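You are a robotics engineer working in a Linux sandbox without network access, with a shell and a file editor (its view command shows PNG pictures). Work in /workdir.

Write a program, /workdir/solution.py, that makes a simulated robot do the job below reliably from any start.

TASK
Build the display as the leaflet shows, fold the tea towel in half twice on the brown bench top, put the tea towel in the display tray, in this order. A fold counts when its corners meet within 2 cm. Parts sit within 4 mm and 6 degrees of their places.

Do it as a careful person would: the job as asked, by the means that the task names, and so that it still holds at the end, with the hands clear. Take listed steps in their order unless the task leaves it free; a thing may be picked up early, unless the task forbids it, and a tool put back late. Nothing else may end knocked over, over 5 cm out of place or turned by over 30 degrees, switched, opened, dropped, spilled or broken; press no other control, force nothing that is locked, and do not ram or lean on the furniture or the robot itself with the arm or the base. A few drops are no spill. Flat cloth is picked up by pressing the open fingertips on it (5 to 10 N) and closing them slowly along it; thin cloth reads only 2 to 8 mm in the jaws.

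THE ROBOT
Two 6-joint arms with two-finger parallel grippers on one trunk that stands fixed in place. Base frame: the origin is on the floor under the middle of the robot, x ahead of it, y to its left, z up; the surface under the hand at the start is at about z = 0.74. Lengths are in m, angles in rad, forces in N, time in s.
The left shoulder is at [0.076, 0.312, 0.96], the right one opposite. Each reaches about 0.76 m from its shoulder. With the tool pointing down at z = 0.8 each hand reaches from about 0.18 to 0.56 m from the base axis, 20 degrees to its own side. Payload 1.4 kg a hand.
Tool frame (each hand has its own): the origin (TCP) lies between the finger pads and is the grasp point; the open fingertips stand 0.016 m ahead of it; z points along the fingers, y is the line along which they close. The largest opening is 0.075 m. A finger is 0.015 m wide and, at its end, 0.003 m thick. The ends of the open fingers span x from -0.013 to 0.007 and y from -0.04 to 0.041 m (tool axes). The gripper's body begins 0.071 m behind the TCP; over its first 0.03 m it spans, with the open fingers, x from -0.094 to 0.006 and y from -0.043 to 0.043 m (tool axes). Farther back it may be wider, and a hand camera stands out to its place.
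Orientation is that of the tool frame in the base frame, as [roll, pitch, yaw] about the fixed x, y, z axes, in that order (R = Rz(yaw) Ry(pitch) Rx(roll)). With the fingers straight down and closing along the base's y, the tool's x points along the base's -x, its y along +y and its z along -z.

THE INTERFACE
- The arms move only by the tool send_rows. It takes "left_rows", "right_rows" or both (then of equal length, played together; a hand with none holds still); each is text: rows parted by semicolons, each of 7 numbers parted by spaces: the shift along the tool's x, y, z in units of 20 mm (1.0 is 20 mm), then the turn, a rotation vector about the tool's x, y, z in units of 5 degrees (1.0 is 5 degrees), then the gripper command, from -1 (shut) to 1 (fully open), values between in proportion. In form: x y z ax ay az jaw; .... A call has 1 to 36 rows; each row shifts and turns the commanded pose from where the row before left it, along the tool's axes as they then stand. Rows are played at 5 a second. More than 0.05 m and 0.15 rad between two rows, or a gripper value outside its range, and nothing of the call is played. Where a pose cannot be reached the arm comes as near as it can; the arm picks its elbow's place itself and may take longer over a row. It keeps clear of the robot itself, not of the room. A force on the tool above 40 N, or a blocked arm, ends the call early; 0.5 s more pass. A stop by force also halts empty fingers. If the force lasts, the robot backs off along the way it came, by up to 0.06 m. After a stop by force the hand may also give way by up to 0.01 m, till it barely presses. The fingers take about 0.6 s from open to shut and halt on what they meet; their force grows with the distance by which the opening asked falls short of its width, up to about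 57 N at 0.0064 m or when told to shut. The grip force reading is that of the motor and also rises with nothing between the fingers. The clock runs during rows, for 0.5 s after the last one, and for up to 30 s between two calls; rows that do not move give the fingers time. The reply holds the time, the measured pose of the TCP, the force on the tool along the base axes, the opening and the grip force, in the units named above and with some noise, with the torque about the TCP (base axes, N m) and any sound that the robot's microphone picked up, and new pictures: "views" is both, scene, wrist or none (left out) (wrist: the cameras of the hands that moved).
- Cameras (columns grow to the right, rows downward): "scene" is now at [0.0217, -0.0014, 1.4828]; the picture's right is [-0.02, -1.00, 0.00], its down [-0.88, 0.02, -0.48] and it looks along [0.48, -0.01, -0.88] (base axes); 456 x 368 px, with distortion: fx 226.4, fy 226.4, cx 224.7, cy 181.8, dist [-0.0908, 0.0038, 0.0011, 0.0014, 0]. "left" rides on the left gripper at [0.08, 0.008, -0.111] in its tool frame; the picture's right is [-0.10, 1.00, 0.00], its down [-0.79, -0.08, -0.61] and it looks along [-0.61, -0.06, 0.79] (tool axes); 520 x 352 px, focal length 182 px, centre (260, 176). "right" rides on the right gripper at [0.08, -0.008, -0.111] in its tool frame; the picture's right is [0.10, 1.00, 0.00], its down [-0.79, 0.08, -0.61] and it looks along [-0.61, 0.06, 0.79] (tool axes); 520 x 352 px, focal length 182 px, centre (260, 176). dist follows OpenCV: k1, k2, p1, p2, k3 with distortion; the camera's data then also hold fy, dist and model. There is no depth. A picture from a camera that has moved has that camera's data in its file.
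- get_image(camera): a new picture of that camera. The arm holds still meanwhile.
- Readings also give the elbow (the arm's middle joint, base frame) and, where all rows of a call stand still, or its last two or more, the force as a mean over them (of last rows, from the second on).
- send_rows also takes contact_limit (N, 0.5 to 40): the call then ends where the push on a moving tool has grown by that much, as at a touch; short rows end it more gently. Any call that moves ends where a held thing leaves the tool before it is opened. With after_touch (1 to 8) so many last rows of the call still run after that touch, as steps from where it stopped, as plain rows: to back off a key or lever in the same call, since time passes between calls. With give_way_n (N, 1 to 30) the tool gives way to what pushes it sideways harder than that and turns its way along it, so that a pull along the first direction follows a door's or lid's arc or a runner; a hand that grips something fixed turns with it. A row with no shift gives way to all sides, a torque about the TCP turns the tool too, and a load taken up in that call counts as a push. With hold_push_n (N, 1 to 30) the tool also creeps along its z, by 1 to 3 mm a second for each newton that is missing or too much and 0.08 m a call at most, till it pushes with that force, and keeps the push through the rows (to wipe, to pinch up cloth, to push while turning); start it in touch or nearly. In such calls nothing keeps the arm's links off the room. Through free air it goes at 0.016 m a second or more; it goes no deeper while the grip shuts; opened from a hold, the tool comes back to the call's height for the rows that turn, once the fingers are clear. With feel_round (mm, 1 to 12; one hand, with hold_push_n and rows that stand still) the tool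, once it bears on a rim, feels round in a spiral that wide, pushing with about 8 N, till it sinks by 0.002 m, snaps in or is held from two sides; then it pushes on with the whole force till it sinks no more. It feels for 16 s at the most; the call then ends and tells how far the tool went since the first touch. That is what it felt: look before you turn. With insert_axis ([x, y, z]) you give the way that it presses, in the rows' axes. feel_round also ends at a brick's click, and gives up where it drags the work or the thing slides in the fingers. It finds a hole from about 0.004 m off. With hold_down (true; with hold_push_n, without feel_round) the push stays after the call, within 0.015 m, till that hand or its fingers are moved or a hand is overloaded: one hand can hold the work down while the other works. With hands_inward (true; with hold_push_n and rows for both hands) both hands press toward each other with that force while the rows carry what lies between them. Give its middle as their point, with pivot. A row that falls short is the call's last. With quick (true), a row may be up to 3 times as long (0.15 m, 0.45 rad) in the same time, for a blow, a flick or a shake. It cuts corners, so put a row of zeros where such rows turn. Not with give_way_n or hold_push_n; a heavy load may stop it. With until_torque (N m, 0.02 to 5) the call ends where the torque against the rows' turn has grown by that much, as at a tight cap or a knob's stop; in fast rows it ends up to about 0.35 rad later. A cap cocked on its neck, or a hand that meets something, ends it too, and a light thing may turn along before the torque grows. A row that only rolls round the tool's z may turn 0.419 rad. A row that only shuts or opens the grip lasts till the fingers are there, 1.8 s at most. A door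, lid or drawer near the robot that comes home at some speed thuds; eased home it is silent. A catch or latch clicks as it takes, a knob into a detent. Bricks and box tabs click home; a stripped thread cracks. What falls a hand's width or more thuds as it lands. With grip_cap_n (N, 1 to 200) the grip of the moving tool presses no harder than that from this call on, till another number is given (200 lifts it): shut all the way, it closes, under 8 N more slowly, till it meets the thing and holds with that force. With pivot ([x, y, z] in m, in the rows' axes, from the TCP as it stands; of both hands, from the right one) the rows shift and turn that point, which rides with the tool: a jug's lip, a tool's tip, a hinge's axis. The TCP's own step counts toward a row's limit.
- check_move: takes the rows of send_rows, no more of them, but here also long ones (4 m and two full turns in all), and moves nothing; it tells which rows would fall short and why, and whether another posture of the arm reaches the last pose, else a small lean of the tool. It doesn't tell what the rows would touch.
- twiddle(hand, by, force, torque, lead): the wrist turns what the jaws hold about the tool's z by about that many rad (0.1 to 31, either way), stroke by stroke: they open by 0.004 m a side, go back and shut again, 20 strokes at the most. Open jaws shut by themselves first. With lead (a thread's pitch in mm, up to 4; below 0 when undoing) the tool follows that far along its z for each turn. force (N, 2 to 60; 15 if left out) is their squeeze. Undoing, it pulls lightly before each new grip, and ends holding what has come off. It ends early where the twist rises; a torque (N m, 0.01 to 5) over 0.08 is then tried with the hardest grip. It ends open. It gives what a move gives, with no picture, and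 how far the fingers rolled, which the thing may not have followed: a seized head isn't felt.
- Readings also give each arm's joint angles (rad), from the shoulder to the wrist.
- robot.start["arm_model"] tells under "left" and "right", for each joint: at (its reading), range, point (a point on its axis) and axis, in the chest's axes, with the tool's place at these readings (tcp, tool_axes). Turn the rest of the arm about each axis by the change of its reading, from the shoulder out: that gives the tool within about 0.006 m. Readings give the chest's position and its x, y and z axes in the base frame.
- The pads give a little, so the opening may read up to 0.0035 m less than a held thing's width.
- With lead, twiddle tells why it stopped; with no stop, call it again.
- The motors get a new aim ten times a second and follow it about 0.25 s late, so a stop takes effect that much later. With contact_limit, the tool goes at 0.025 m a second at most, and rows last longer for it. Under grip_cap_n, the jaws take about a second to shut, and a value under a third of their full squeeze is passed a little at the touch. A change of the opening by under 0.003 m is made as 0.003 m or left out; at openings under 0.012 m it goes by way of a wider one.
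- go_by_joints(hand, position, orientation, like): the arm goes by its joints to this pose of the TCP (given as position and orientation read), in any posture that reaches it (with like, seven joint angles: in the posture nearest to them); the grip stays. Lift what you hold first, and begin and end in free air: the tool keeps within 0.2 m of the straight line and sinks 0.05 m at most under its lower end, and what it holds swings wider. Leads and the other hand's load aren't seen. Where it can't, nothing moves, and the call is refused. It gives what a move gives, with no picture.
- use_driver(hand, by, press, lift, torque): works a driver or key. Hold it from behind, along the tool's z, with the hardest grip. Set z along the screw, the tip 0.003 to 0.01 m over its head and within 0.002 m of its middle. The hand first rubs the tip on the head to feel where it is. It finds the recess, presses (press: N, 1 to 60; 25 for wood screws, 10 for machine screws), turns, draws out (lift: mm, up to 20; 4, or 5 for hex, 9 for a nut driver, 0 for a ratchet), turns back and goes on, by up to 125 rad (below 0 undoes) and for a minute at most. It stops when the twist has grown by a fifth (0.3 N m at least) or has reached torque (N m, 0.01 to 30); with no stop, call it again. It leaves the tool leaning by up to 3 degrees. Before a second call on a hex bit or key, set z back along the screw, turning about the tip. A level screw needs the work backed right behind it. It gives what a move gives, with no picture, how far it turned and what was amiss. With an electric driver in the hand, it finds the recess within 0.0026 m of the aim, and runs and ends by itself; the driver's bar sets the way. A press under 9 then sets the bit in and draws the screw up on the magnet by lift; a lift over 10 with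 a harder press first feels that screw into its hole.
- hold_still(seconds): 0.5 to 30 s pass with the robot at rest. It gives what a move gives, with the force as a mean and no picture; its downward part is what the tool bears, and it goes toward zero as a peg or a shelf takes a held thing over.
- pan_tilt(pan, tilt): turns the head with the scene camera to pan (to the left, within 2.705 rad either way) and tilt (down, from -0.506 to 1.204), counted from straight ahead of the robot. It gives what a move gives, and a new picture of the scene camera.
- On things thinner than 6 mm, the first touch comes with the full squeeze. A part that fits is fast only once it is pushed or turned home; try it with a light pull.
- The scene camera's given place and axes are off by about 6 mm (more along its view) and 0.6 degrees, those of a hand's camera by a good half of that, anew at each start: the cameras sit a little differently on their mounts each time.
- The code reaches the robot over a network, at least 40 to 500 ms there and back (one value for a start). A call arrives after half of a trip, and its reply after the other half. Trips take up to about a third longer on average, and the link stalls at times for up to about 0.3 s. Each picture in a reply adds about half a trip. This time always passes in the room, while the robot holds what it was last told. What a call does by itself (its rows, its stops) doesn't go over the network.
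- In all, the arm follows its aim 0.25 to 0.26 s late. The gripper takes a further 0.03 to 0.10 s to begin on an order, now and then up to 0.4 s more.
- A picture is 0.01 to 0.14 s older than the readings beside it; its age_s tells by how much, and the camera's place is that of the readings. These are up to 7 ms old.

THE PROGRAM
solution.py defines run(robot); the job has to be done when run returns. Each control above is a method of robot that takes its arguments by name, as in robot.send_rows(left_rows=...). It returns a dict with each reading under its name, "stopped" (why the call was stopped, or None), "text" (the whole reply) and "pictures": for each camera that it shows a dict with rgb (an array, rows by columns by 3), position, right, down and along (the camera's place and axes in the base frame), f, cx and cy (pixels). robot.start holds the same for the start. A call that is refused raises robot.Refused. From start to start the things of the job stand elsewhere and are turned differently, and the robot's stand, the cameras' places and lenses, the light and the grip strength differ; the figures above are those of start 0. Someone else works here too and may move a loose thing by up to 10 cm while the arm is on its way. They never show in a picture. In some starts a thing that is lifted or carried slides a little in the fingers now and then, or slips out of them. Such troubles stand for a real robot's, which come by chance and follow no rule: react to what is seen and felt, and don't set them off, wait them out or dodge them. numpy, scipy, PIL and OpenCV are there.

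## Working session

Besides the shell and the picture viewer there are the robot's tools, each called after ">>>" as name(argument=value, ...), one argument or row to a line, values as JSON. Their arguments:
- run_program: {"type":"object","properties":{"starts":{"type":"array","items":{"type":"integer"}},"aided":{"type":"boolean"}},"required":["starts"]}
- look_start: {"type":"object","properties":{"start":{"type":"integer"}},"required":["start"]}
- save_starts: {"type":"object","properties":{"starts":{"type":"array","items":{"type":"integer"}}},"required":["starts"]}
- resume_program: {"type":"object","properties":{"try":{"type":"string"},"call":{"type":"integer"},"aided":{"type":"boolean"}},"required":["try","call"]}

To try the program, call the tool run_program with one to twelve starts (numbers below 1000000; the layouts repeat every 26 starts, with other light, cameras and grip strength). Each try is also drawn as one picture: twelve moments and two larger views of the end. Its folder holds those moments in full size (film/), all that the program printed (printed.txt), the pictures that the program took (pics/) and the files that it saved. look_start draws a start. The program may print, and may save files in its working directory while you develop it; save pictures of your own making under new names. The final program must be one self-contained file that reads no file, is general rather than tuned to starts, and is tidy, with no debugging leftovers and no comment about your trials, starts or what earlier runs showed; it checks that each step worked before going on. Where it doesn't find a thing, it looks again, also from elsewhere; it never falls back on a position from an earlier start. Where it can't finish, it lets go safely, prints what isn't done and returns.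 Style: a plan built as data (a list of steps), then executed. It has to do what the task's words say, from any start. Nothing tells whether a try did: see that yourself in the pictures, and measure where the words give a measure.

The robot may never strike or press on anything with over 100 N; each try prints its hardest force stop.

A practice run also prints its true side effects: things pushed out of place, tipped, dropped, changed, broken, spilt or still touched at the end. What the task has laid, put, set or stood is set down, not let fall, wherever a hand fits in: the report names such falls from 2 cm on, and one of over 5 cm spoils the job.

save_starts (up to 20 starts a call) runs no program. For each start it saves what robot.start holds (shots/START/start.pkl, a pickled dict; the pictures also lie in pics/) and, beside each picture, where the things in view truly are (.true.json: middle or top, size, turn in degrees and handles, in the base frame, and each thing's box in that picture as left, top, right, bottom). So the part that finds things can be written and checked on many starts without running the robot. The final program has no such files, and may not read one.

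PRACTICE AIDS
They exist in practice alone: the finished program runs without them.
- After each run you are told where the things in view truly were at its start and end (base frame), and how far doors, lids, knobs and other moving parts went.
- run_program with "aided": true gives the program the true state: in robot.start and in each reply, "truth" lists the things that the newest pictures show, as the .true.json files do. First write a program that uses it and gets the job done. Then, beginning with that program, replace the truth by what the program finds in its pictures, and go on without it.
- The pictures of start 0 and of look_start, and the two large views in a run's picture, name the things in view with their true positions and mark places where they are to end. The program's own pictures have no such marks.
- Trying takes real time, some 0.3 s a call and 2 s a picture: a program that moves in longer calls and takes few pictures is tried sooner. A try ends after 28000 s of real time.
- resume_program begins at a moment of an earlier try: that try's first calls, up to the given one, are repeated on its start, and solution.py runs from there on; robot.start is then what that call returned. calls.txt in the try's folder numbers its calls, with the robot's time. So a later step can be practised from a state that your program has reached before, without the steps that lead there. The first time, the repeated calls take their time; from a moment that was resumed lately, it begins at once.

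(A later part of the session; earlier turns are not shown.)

```bash
cd /workdir && for r in $(ls runs | cut -c1-3 | sort -u | tail -32 | head -24); do d=$(ls -d runs/${r}_* | head -1); f=$d/solution.py; n=$(ls -d runs/${r}_* | wc -l); echo "== $r ($n) $(grep -A2 'class Stow' $f | tr '\n' ' ' | tr -s ' ' | cut -c1-210)"; grep -h -o -E " S [^|]*" runs/${r}_*/printed.txt | cut -c1-48 | head -12 | tr '\n' '|'; echo; done 2>/dev/null | cut -c1-620
```

```text
== 029 (8) 

== 030 (6) 

== 031 (8) 

== 032 (8) 

== 033 (8) 

== 034 (6) 

== 035 (8) 

== 036 (12) 

== 037 (10) 

== 038 (12) 

== 039 (1) 

== 040 (1) 

== 041 (1) 

== 042 (1) 

== 043 (1) 

== 044 (12) class Stow(Lay): """Lifting the folded towel by the side with its first crease, to lay it with its middle at a place.""" 
 S W82 -2,23 -23,79 53,-17 33,38 t51 0.29| S W197 2,31 24,109 2,-165 24,-87 t60 0.27| S W137 5,12 -107,68 116,-68 3,-11 t33 0.25| S W111 -13,-9 -73,31 83,-63 23,-22 t57 0.23| S W140 -36,11 14,38 35,80 87,108 t50 0.27| S W69 4,8 -17,47 26,-57 3,-18 t46 0.27| S W50 0,-1 -21,41 19,-46 -1,-3 t49 0.25| S W101 -6,87 12,61 15,36 34,9 t53 0.27| S W81 -1,-4 22,78 20,-38 44,44 t44 0.29|
== 045 (12) class Stow(Lay): """Lifting the folded towel by its last crease, to lay it with its middle at a place.""" 
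 S W36 -28,7 3,-1 -31,16 0,7 t43 0.28| S W43 -3,6 -35,-23 14,37 -18,7 t37 0.28| S W116 -48,78 -91,47 54,24 12,-6 t52 0.29| S W29 -24,15 1,-8 -27,8 -2,-15 t46 0.27| S W141 -54,114 15,59 22,-5 92,-60 t51 0.28| S W50 -20,5 -22,-34 4,49 2,9 t41 0.27| S W99 -43,90 -20,61 0,25 23,-4 t41 0.3| S W13 -12,4 0,0 -6,-1 6,-5 t40 0.27| S W44 2,-15 -39,-14 40,6 -1,7 t51 0.27|
== 046 (12) class Stow(Lay): """Lifting the folded towel by its last crease, and drawing it in over the tray's far wall, which combs its plies.""" 
 S W126 -34,-106 -71,-102 31,-15 -5,-11 t45 0.28| S W261 -19,-259 -74,-136 19,-31 -35,91 t60 0.32| S W33 -7,-10 -3,7 -5,-32 -1,-15 t28 0.28| S W36 -7,-9 1,12 -9,-33 -1,-12 t31 0.27| S W43 -5,-11 -10,1 15,-39 10,-27 t41 0.28| S W109 -38,-67 -66,-72 10,-16 -18,-21 t47 0.3| S W245 -47,-220 -60,-215 13,-23 1,-18 t45 0.32| S W176 -35,-152 -24,-133 -8,-35 3,-16 t52 0.3|
== 047 (1) class Stow(Lay): """Lifting the folded towel by its last crease, and drawing it in over the tray's far wall, which combs its plies.""" 
 S W120 -48,-82 -54,-89 4,-14 -2,-20 t44 0.3|
== 048 (12) class Stow(Lay): """Lifting both ends of the folded towel's last crease just over the tray's far wall, and drawing it in.""" 
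 S W12 -3,-8 -5,0 -4,-5 -6,3 t32 0.27| S W35 15,24 9,32 -6,0 -12,7 t50 0.29| S W27 -3,8 16,21 2,-7 21,5 t48 0.26| S W14 4,-9 -3,-7 1,2 -6,4 t38 0.25| S W16 1,-5 -10,-7 1,-2 -10,-4 t47 0.22| S W21 -11,-2 -16,7 4,-12 -1,-3 t32 0.27| S W21 -14,-10 -3,-4 -9,-13 2,-7 t38 0.25| S W13 -5,-1 2,2 -5,7 2,10 t61 0.23| S W49 -38,-11 4,18 -38,-29 4,0 t37 0.25| S W31 1,12 -2,30 12,-3 9,13 t44 0.26| S W24 -21,-10 -9,3 -14,-8 -2,5 t44 0.26|
== 049 (12) class Stow(Lay): """Lifting both ends of the folded towel's last crease just over the tray's far wall, and drawing it in.""" 
 S W9 4,-4 -5,-4 4,-4 -5,-4 t30 0.26| S W25 -18,-9 -21,-4 5,-8 2,-3 t42 0.27| S W26 -4,0 6,24 2,-18 12,6 t37 0.26| S W20 -14,-13 -6,-7 -7,-4 1,2 t45 0.25| S W17 -14,-8 -3,-2 -6,0 5,6 t41 0.26| S W15 -13,-3 -8,0 -3,2 2,5 t39 0.26| S W15 -12,-3 -2,-3 -1,-6 9,-6 t29 0.28| S W31 8,8 10,27 1,-4 3,15 t42 0.26| S W17 -9,-12 -7,-3 2,-13 4,-4 t43 0.26| S W80 -13,-16 -62,-42 50,28 2,2 t35 0.29|
== 050 (12) class Stow(Lay): """Lifting both ends of the folded towel's last crease just over the tray's far wall, and drawing it in.""" 

== 051 (12) class Stow(Lay): """Lifting both ends of the folded towel's last crease just over the tray's far wall, and drawing it in.""" 
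 S W24 -13,-19 -9,-8 -1,-4 3,6 t48 0.25| S W36 -9,-8 -7,0 14,-32 16,-23 t51 0.25| S W18 -2,-3 9,-2 6,5 17,6 t38 0.24| S W23 -1,-5 -2,-8 -4,-13 -5,-17 t34 0.28| S W19 -15,-11 -11,1 -3,-15 1,-2 t37 0.27| S W20 -1,-3 -6,5 -1,-18 -6,-10 t43 0.26| S W16 0,5 1,8 4,-4 5,-1 t48 0.25| S W17 -12,2 -5,12 -5,-10 2,0 t50 0.25|
== 052 (12) class Stow(Lay): """Lifting both ends of the folded towel's last crease just over the tray's far wall, and drawing it in.""" 
 S W235 14,8 9,-4 226,6 221,-6 t43 0.4| S W221 6,-36 -3,-35 220,6 211,7 t49 0.44| S W256 19,4 2,-5 253,31 236,21 t43 0.42| S W121 -3,-9 -53,-20 116,-31 66,-41 t40 0.25| S W192 18,46 -155,51 191,-16 17,-11 t49 0.27| S W152 -1,-5 8,-32 141,2 150,-24 t51 0.29| S W228 2,-26 0,-9 227,7 225,24 t50 0.42|
```

```bash
cd /workdir && cat src/h_rig.py src/j_moves.py
```

```text
OPENING = 0.075
DEAD_BAND = np.radians([[-0.53, -1.45, -0.9, -0.9, -0.7, -0.7], [0.5, 1.2, 0.6, 0.7, 0.6, 0.65]])
BACKLASH = np.radians([0.16, 0, 0, 0, 0, 0])
STIFFNESS = np.array([80.0, 80, 80, 15, 10, 10])
SLACK = spread(1.5, 0.35)


class Trouble(Exception):
    """A step did not work out."""


def jaw_for(width):
    return float(np.clip(2 * width / OPENING - 1, -1, 1))


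def motor_pose(reply, side):
    return pose(reply[side + "_position"], Rotation.from_euler("xyz", reply[side + "_orientation"]).as_matrix())


def joint_readings(reply, side):
    """The six joint angles, taken from the tool's pose where that gives them more finely."""
    q = np.delete(np.array(reply[side + "_joint angles"], float), 2)
    finer = ik(side, motor_pose(reply, side))
    return finer if finer is not None and np.abs(finer - q).max() < 0.004 else q


class Arm:
    """One arm: what its motors report, the aim that it was last given, and its calibrated frames."""

    def __init__(self, side, belief, start):
        self.side, self.belief = side, belief
        self.joints = Joints(belief, side, joint_readings(start, side))
        self.hand = Frame(belief, self.joints, pose(), SLACK)
        mount = inv(motor_pose(start, side)) @ stated_pose(start["pictures"][side])
        self.camera = Frame(belief, self.hand, mount, spread(3.0, 0.4))
        self.aim, self.aim_known, self.jaw, self.holding = self.q, True, 1.0, 0.0
        self.band, self.way, self.turned = DEAD_BAND.copy(), np.zeros(6), self.q
        self.read(start)

    @property
    def q(self):
        return self.joints.q

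    @property
    def tool(self):
        return self.hand.T

    def read(self, reply):
        """Takes new readings; the farther the arm has gone, the less is known of its slack."""
        motors = joint_readings(reply, self.side)
        q = self.turned = np.clip(self.turned, motors - BACKLASH, motors + BACKLASH)
        gone = np.linalg.norm(q - self.q)
        if gone > 0.003:
            keep = np.exp(-gone / 0.7)
            self.hand.local = blend(pose(), self.hand.local, keep)
            self.belief.forget(self.hand, SLACK * (1.02 - keep ** 2), keep)
        self.joints.q = q
        self.width = reply[self.side + "_gripper_width"]
        self.force = np.array(reply[self.side + "_contact_force"])

    def solve(self, T):
        """The motor readings at which the tool truly stands at T, or None."""
        q = ik(self.side, inv(self.joints.parent.T) @ T @ inv(self.hand.local))
        return None if q is None else q - self.joints.local

    def need(self, T):
        """The motor readings for a pose, or for one a little nearer where the arm is too short."""
        for nearer in np.arange(0, 0.025, 0.002):
            q = self.solve(shifted(T, unit(arm_base(self.side) - T[:3, 3]) * nearer))
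            if q is not None:
                return q
        raise Trouble(f"the {self.side} arm cannot reach {T[:3, 3].round(3)}")

    def pressing(self, T, point, force):
        """The joint angles to aim at, so that the tool, held up at T by a touch at a point, presses with this force."""
        q, local = self.need(T), apply(inv(T), point)
        levers = np.array([apply(self.tool_at(q + turn), local) - apply(self.tool_at(q), local) for turn in np.eye(6) * 1e-5])
        return q + levers @ force / 1e-5 / STIFFNESS

    def ease(self, T):
        """How far (rad) the arm stays from its limits and from full stretch with the tool at T."""
        q = self.solve(T)
        if q is None:
            return -1.0
        return min((q - Q_LOW).min(), (Q_HIGH - q).min(), 0.5 * (q[2] - FORE_BEND - 0.15))

    def comfort(self, T):
        """Rates a pose: higher away from the limits and with a straighter wrist."""
        ease = self.ease(T)
        return ease if ease < 0 else min(ease, 0.35) - 0.05 * np.abs(self.solve(T)[4:] - (np.pi / 2, 0)).sum()

    def tool_at(self, q):
        return self.joints.parent.T @ fk(self.side, q + self.joints.local) @ self.hand.local

    def solids(self, q, width):
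        """The hand's and the links' solids at these joint angles; the upper arm comes last."""
        base = self.joints.parent.T
        return (hand_solids(self.side, self.tool_at(q), width)
                + [(s, base @ T) for s, T in link_solids(self.side, q + self.joints.local)])

    def aims_for(self, qs):
        """Aims that lead each joint by its friction band, so that the arm itself follows qs."""
        aims, here, self.way = [], self.q, np.zeros(6)
        idle = np.radians(0.12)
        lead = np.clip(self.aim - self.q, self.band[0] + idle, self.band[1] - idle)
        for q in qs:
            going = np.abs(q - here) > np.radians(0.07)
            way = np.where(going, np.sign(q - here), self.way)
            self.way, self.turned = way, np.where(way != self.way, here, self.turned)
            here = np.where(going, q, here)
            aim = here + np.where(self.way == 0, lead, np.where(self.way > 0, self.band[1], self.band[0]))
            aims.append(np.clip(aim, Q_LOW + 0.005, Q_HIGH - 0.005))
        return aims

    def learn(self):
        """After a move through free air, the lead of each joint that was to move shows its band's edge."""
        self.aim_known &= np.abs(self.aim - self.q).max() < np.radians(3.5)
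        for edge, way in enumerate((-1, 1)):
            change = np.where(self.way == way, self.aim - self.q - self.band[edge], 0)
            self.band[edge] += change
            self.band[1 - edge] += 0.4 * change
        self.band = np.clip(self.band, DEAD_BAND - np.radians(0.9), DEAD_BAND + np.radians(0.9))


class Rig:
    """Both arms and the calls that move them."""

    def __init__(self, robot, belief):
        self.robot = robot
        self.arm = {side: Arm(side, belief, robot.start) for side in SIDE}
        self.stopped, self.slipped = None, False

    def take(self, reply):
        for arm in self.arm.values():
            arm.read(reply)
        self.stopped, self.slipped = reply["stopped"], "held thing left" in str(reply["stopped"])
        return reply

    def rows_for(self, aims, jaws):
        """Joint aims and jaw commands, cut into steps that the robot accepts."""
        count = max(len(a) for a in aims.values())
        tracks, rows = {}, {side: [] for side in aims}
        for side, a in aims.items():
            arm = self.arm[side]
            j = list(jaws.get(side, [arm.jaw]))
            tracks[side] = [np.r_[arm.aim, arm.jaw]] + [np.r_[a[min(k, len(a) - 1)], j[min(k, len(j) - 1)]]
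                                                        for k in range(count)]
        for k in range(count):
            gaps = [gap(fk(side, t[k]), fk(side, t[k + 1])) for side, t in tracks.items()]
            parts = 1 + int(max(max(d / 0.042, a / 0.13) for d, a in gaps))
            for side, t in tracks.items():
                rows[side] += list(np.linspace(t[k], t[k + 1], parts + 1)[1:])
        return rows

    def play(self, aims, jaws=None):
        """Sends joint aims, one list per arm. Returns whether all were played; a thing that leaves a hand ends them."""
        rows = self.rows_for(aims, jaws or {})
        for first in range(0, len(rows[next(iter(rows))]), 36):
            text = {}
            for side in rows:
                poses = [fk(side, self.arm[side].aim)] + [fk(side, row) for row in rows[side][first:first + 36]]
                lines = []
                for A, B, row in zip(poses, poses[1:], rows[side][first:]):
                    D = inv(A) @ B
                    numbers = [*(D[:3, 3] / 0.02), *(rotvec(D[:3, :3]) / np.radians(5)), np.clip(row[6], -1, 1)]
                    lines.append(" ".join(f"{v:.5f}" for v in numbers))
                text[side + "_rows"] = "; ".join(lines)
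            reply = self.take(self.robot.send_rows(**text))
            for side in rows:
                arm, last = self.arm[side], rows[side][first:first + 36][-1]
                arm.aim, arm.jaw = last[:6], last[6]
                if self.stopped or f"{side} hand out of reach" in reply["text"]:
                    arm.aim, arm.aim_known = arm.q, arm.aim_known and self.slipped
            if self.slipped:
                return False
            if self.stopped:
                raise Trouble(self.stopped)
            if "hand out of reach" in reply["text"]:
                break
        return True

    def resync(self, side):
        """Gives the arm its own place as its aim, after a call that left the aim unknown."""
        arm = self.arm[side]
        for ahead in (0, 0.03, 0.03):
            self.move(side, shifted(arm.tool, np.array([ahead, 0, 0.02])), free=False)
            q, M = arm.q, fk(side, arm.q)
            angles = Rotation.from_matrix(M[:3, :3]).as_euler("xyz")
            with suppress(self.robot.Refused):
                self.take(self.robot.go_by_joints(hand=side, position=M[:3, 3].tolist(), orientation=angles.tolist(),
                                                  like=np.insert(q, 2, 0.0).tolist()))
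                arm.aim, arm.aim_known, arm.band = q, True, DEAD_BAND.copy()
                return
        raise Trouble(f"the {side} arm is stuck")

    def track(self, paths, jaws=None, free=True):
        """Moves the arms through lists of joint angles; `free` says that they touch nothing."""
        aims = {side: self.arm[side].aims_for(qs) for side, qs in paths.items()}
        done = self.play({side: a + a[-1:] for side, a in aims.items()}, jaws)
        if done and free:
            for side in paths:
                self.arm[side].learn()
        return done

    def follow(self, paths, **options):
        """Moves the tools through lists of poses."""
        return self.track({side: [self.arm[side].need(T) for T in poses] for side, poses in paths.items()}, **options)

    def move(self, side, T, stride=0.02, turn=0.1, **options):
        return self.follow({side: line(self.arm[side].tool, T, stride, turn)}, **options)

    def settle(self, goals, within=0.001, tries=4):
        """Corrects small misses of the tools in free air."""
        for _ in range(tries):
            off = {side: [T] for side, T in goals.items() if np.dot(gap(self.arm[side].tool, T), (1, 0.06)) > within}
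            if not off:
                return
            self.follow(off)

    def work_jaws(self, widths, rest=3):
        """Takes the jaws through lists of widths while the arms hold still."""
        return self.play({side: [self.arm[side].aim] * (len(steps) + rest) for side, steps in widths.items()},
                         {side: [jaw_for(width) for width in steps] for side, steps in widths.items()})

    def set_jaws(self, widths, rows=1, rest=3):
        return self.work_jaws({side: np.linspace((self.arm[side].jaw + 1) * OPENING / 2, width, rows + 1)[1:]
                               for side, width in widths.items()}, rest)


OTHER = {"left": "right", "right": "left"}
SIGHT = np.array([-np.sin(0.26), 0, np.cos(0.26)])
EYE = np.array([0.08, 0, -0.111])


def viewpoint(target, distance, heading, tilt, aside=0.0):
    """The tool pose at which the hand's camera sees a target just past the fingers, or to one side of them."""
    R = tool_axes(heading, tilt)
    return pose(target - R @ SIGHT * distance, rz(aside) @ R) @ pose(-EYE)


def drawn_back(T, distance):
    return T @ pose([0, 0, -distance])


def grow_trees(start, goal, passable):
    """Joint angles that lead from start to goal, found by growing a tree from each end; or None."""
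    rng, trees = np.random.default_rng(0), [[[start]], [[goal]]]
    low = np.maximum(np.minimum(start, goal) - 0.8, Q_LOW + (0.05, 0.05, 0.45, 0.05, 0.05, 0.05))
    high = np.minimum(np.maximum(start, goal) + 0.8, Q_HIGH - 0.05)

    def nearest(tree, q):
        return min(tree, key=lambda branch: np.linalg.norm((branch[-1] - q) * (3, 3, 2, 1, 1, 0.7)))

    for k in range(500):
        aim = rng.uniform(low, high)
        branch = nearest(trees[k % 2], aim)
        q = branch[-1] + (aim - branch[-1]) * rng.uniform(0.05, 0.5)
        if passable(branch[-1], q):
            trees[k % 2].append(branch + [q])
            other = nearest(trees[1 - k % 2], q)
            if passable(q, other[-1]):
                way, stops = (branch + [q] + other[::-1])[::1 - 2 * (k % 2)], [start]
                while len(way) > 1:
                    way = way[next((j for j in range(len(way) - 1, 1, -1) if passable(way[0], way[j])), 1):]
                    stops.append(way[0])
                return stops
    return None


class Mover:
    """Moves the arms through the room without touching what is known to be there."""

    def __init__(self, world):
        self.world, self.rig, self.arm = world, world.rig, world.arm
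        self.care = 1.0

    def held(self, side):
        return [thing for thing in self.world.things if thing.parent is self.arm[side].hand]

    def obstacles(self, side, ignore=(), other_arm=True):
        other, held = self.arm[OTHER[side]], self.held(side)
        things = [s for thing in self.world.things if thing not in ignore and thing not in held for s in thing.solids]
        return things + BENCH + BEAM + (other.solids(other.q, other.width) if other_arm else [])

    def room(self, side, q, obstacles, width=None, enough=0.03, load=True):
        """The least distance of the arm, and what it holds, from the obstacles at these joint angles."""
        arm = self.arm[side]
        solids = arm.solids(q, arm.width if width is None else width)
        held = [s for thing in self.held(side) if load for s in placed(thing.shape.solids, arm.tool_at(q) @ thing.local)]
        return min(clearance(solids[:-1] + held, obstacles, enough), clearance(solids[:-3] + held, solids[-1:], enough))

    def fits(self, side, T, obstacles, margin, ease=0.1, **options):
        """Whether a pose keeps its margins to obstacles and limits; both shrink with `care` when a plan is hard to find."""
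        arm, margin = self.arm[side], max(margin * self.care, 0.0005)
        return arm.ease(T) > ease * self.care and self.room(side, arm.solve(T), obstacles, enough=margin, **options) >= margin

    def within_reach(self, side, T):
        """The pose, drawn in toward the shoulder as far as needed."""
        inward = unit((arm_base(side) - T[:3, 3]) * (1, 1, 0))
        for _ in range(20):
            if self.arm[side].ease(T) > 0.1:
                break
            T = shifted(T, inward * 0.015)
        return T

    def route(self, side, T):
        """A clear way to a pose, as joint angles, or None."""
        arm, obstacles = self.arm[side], self.obstacles(side)
        ends, poses = [arm.q, arm.need(T)], [arm.tool, T]
        rooms = [self.room(side, q, obstacles) for q in ends]

        def steps(a, b):
            count = 1 + int(max(gap(arm.tool_at(a), arm.tool_at(b))[0] / 0.025, np.abs(b - a).max() / 0.1))
            return list(np.linspace(a, b, count + 1)[1:])

        def clear(q):
            away = [np.dot(gap(arm.tool_at(q), P), (1, 0.05)) for P in poses]
            need = min(margin, *(room - 0.003 + 12 * margin * d for room, d in zip(rooms, away)))
            return self.room(side, q, obstacles, enough=max(need, 0.001)) >= need

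        def passable(a, b):
            path = steps(a, b)
            return all(clear(q) for q in path[3::4] + path[1::4] + path[::2])

        for margin in (0.025, 0.012):
            stops = None
            for lifts in ((), (0.04, 0.04), (0.1, 0.03), (0.03, 0.1), (0.1, 0.1), (0.17, 0.17)):
                detour = [self.within_reach(side, shifted(P, UP * lift)) for P, lift in zip(poses, lifts)]
                if all(arm.ease(P) > 0.02 for P in detour):
                    way = [ends[0], *map(arm.solve, detour), ends[1]]
                    if all(map(passable, way, way[1:])):
                        stops = way
                        break
            stops = stops or grow_trees(*ends, passable)
            if stops:
                return [q for a, b in zip(stops, stops[1:]) for q in steps(a, b)]
        return None

    def go(self, side, T):
        """Goes to a pose through free air."""
        arm = self.arm[side]
        for _ in range(2):
            if not arm.aim_known:
                self.rig.resync(side)
            path = self.route(side, T)
            if path is None:
                raise Trouble(f"no clear way for the {side} arm")
            before = path[-2] if len(path) > 1 else arm.q
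            path[-1:] = [before + (path[-1] - before) * share for share in (0.6, 0.9, 1.0)]
            if not self.rig.track({side: path}):
                raise Trouble(f"something has left the {side} hand")
            if arm.aim_known:
                return
        raise Trouble(f"the {side} arm does not follow its aim")

    def park(self, side):
        """Takes a hand out to its own side, clear of the head's view."""
        self.go(side, pose([0.36, -0.56 * SIDE[side], 1.1], tool_axes(-0.35 * SIDE[side], 1.3)))

    def make_way(self, side, place):
        """Parks a hand that is near a place where the other one is to work."""
        if np.linalg.norm((self.arm[side].tool[:3, 3] - place)[:2]) < 0.35:
            self.park(side)

    def viewpoints(self, side, target, wishes, more_obstacles=()):
        """Clear poses near the wished (distance, heading from the shoulder's, tilt) that look at a target."""
        outward, obstacles = heading_of(target - arm_base(side)), self.obstacles(side) + list(more_obstacles)
        for distance, heading, tilt in wishes:
            for more in (0, 0.04, 0.08, 0.14):
                T = self.within_reach(side, viewpoint(target, distance + more, outward + heading, tilt + more))
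                if self.fits(side, T, obstacles, 0.03):
                    yield T
                    break
```

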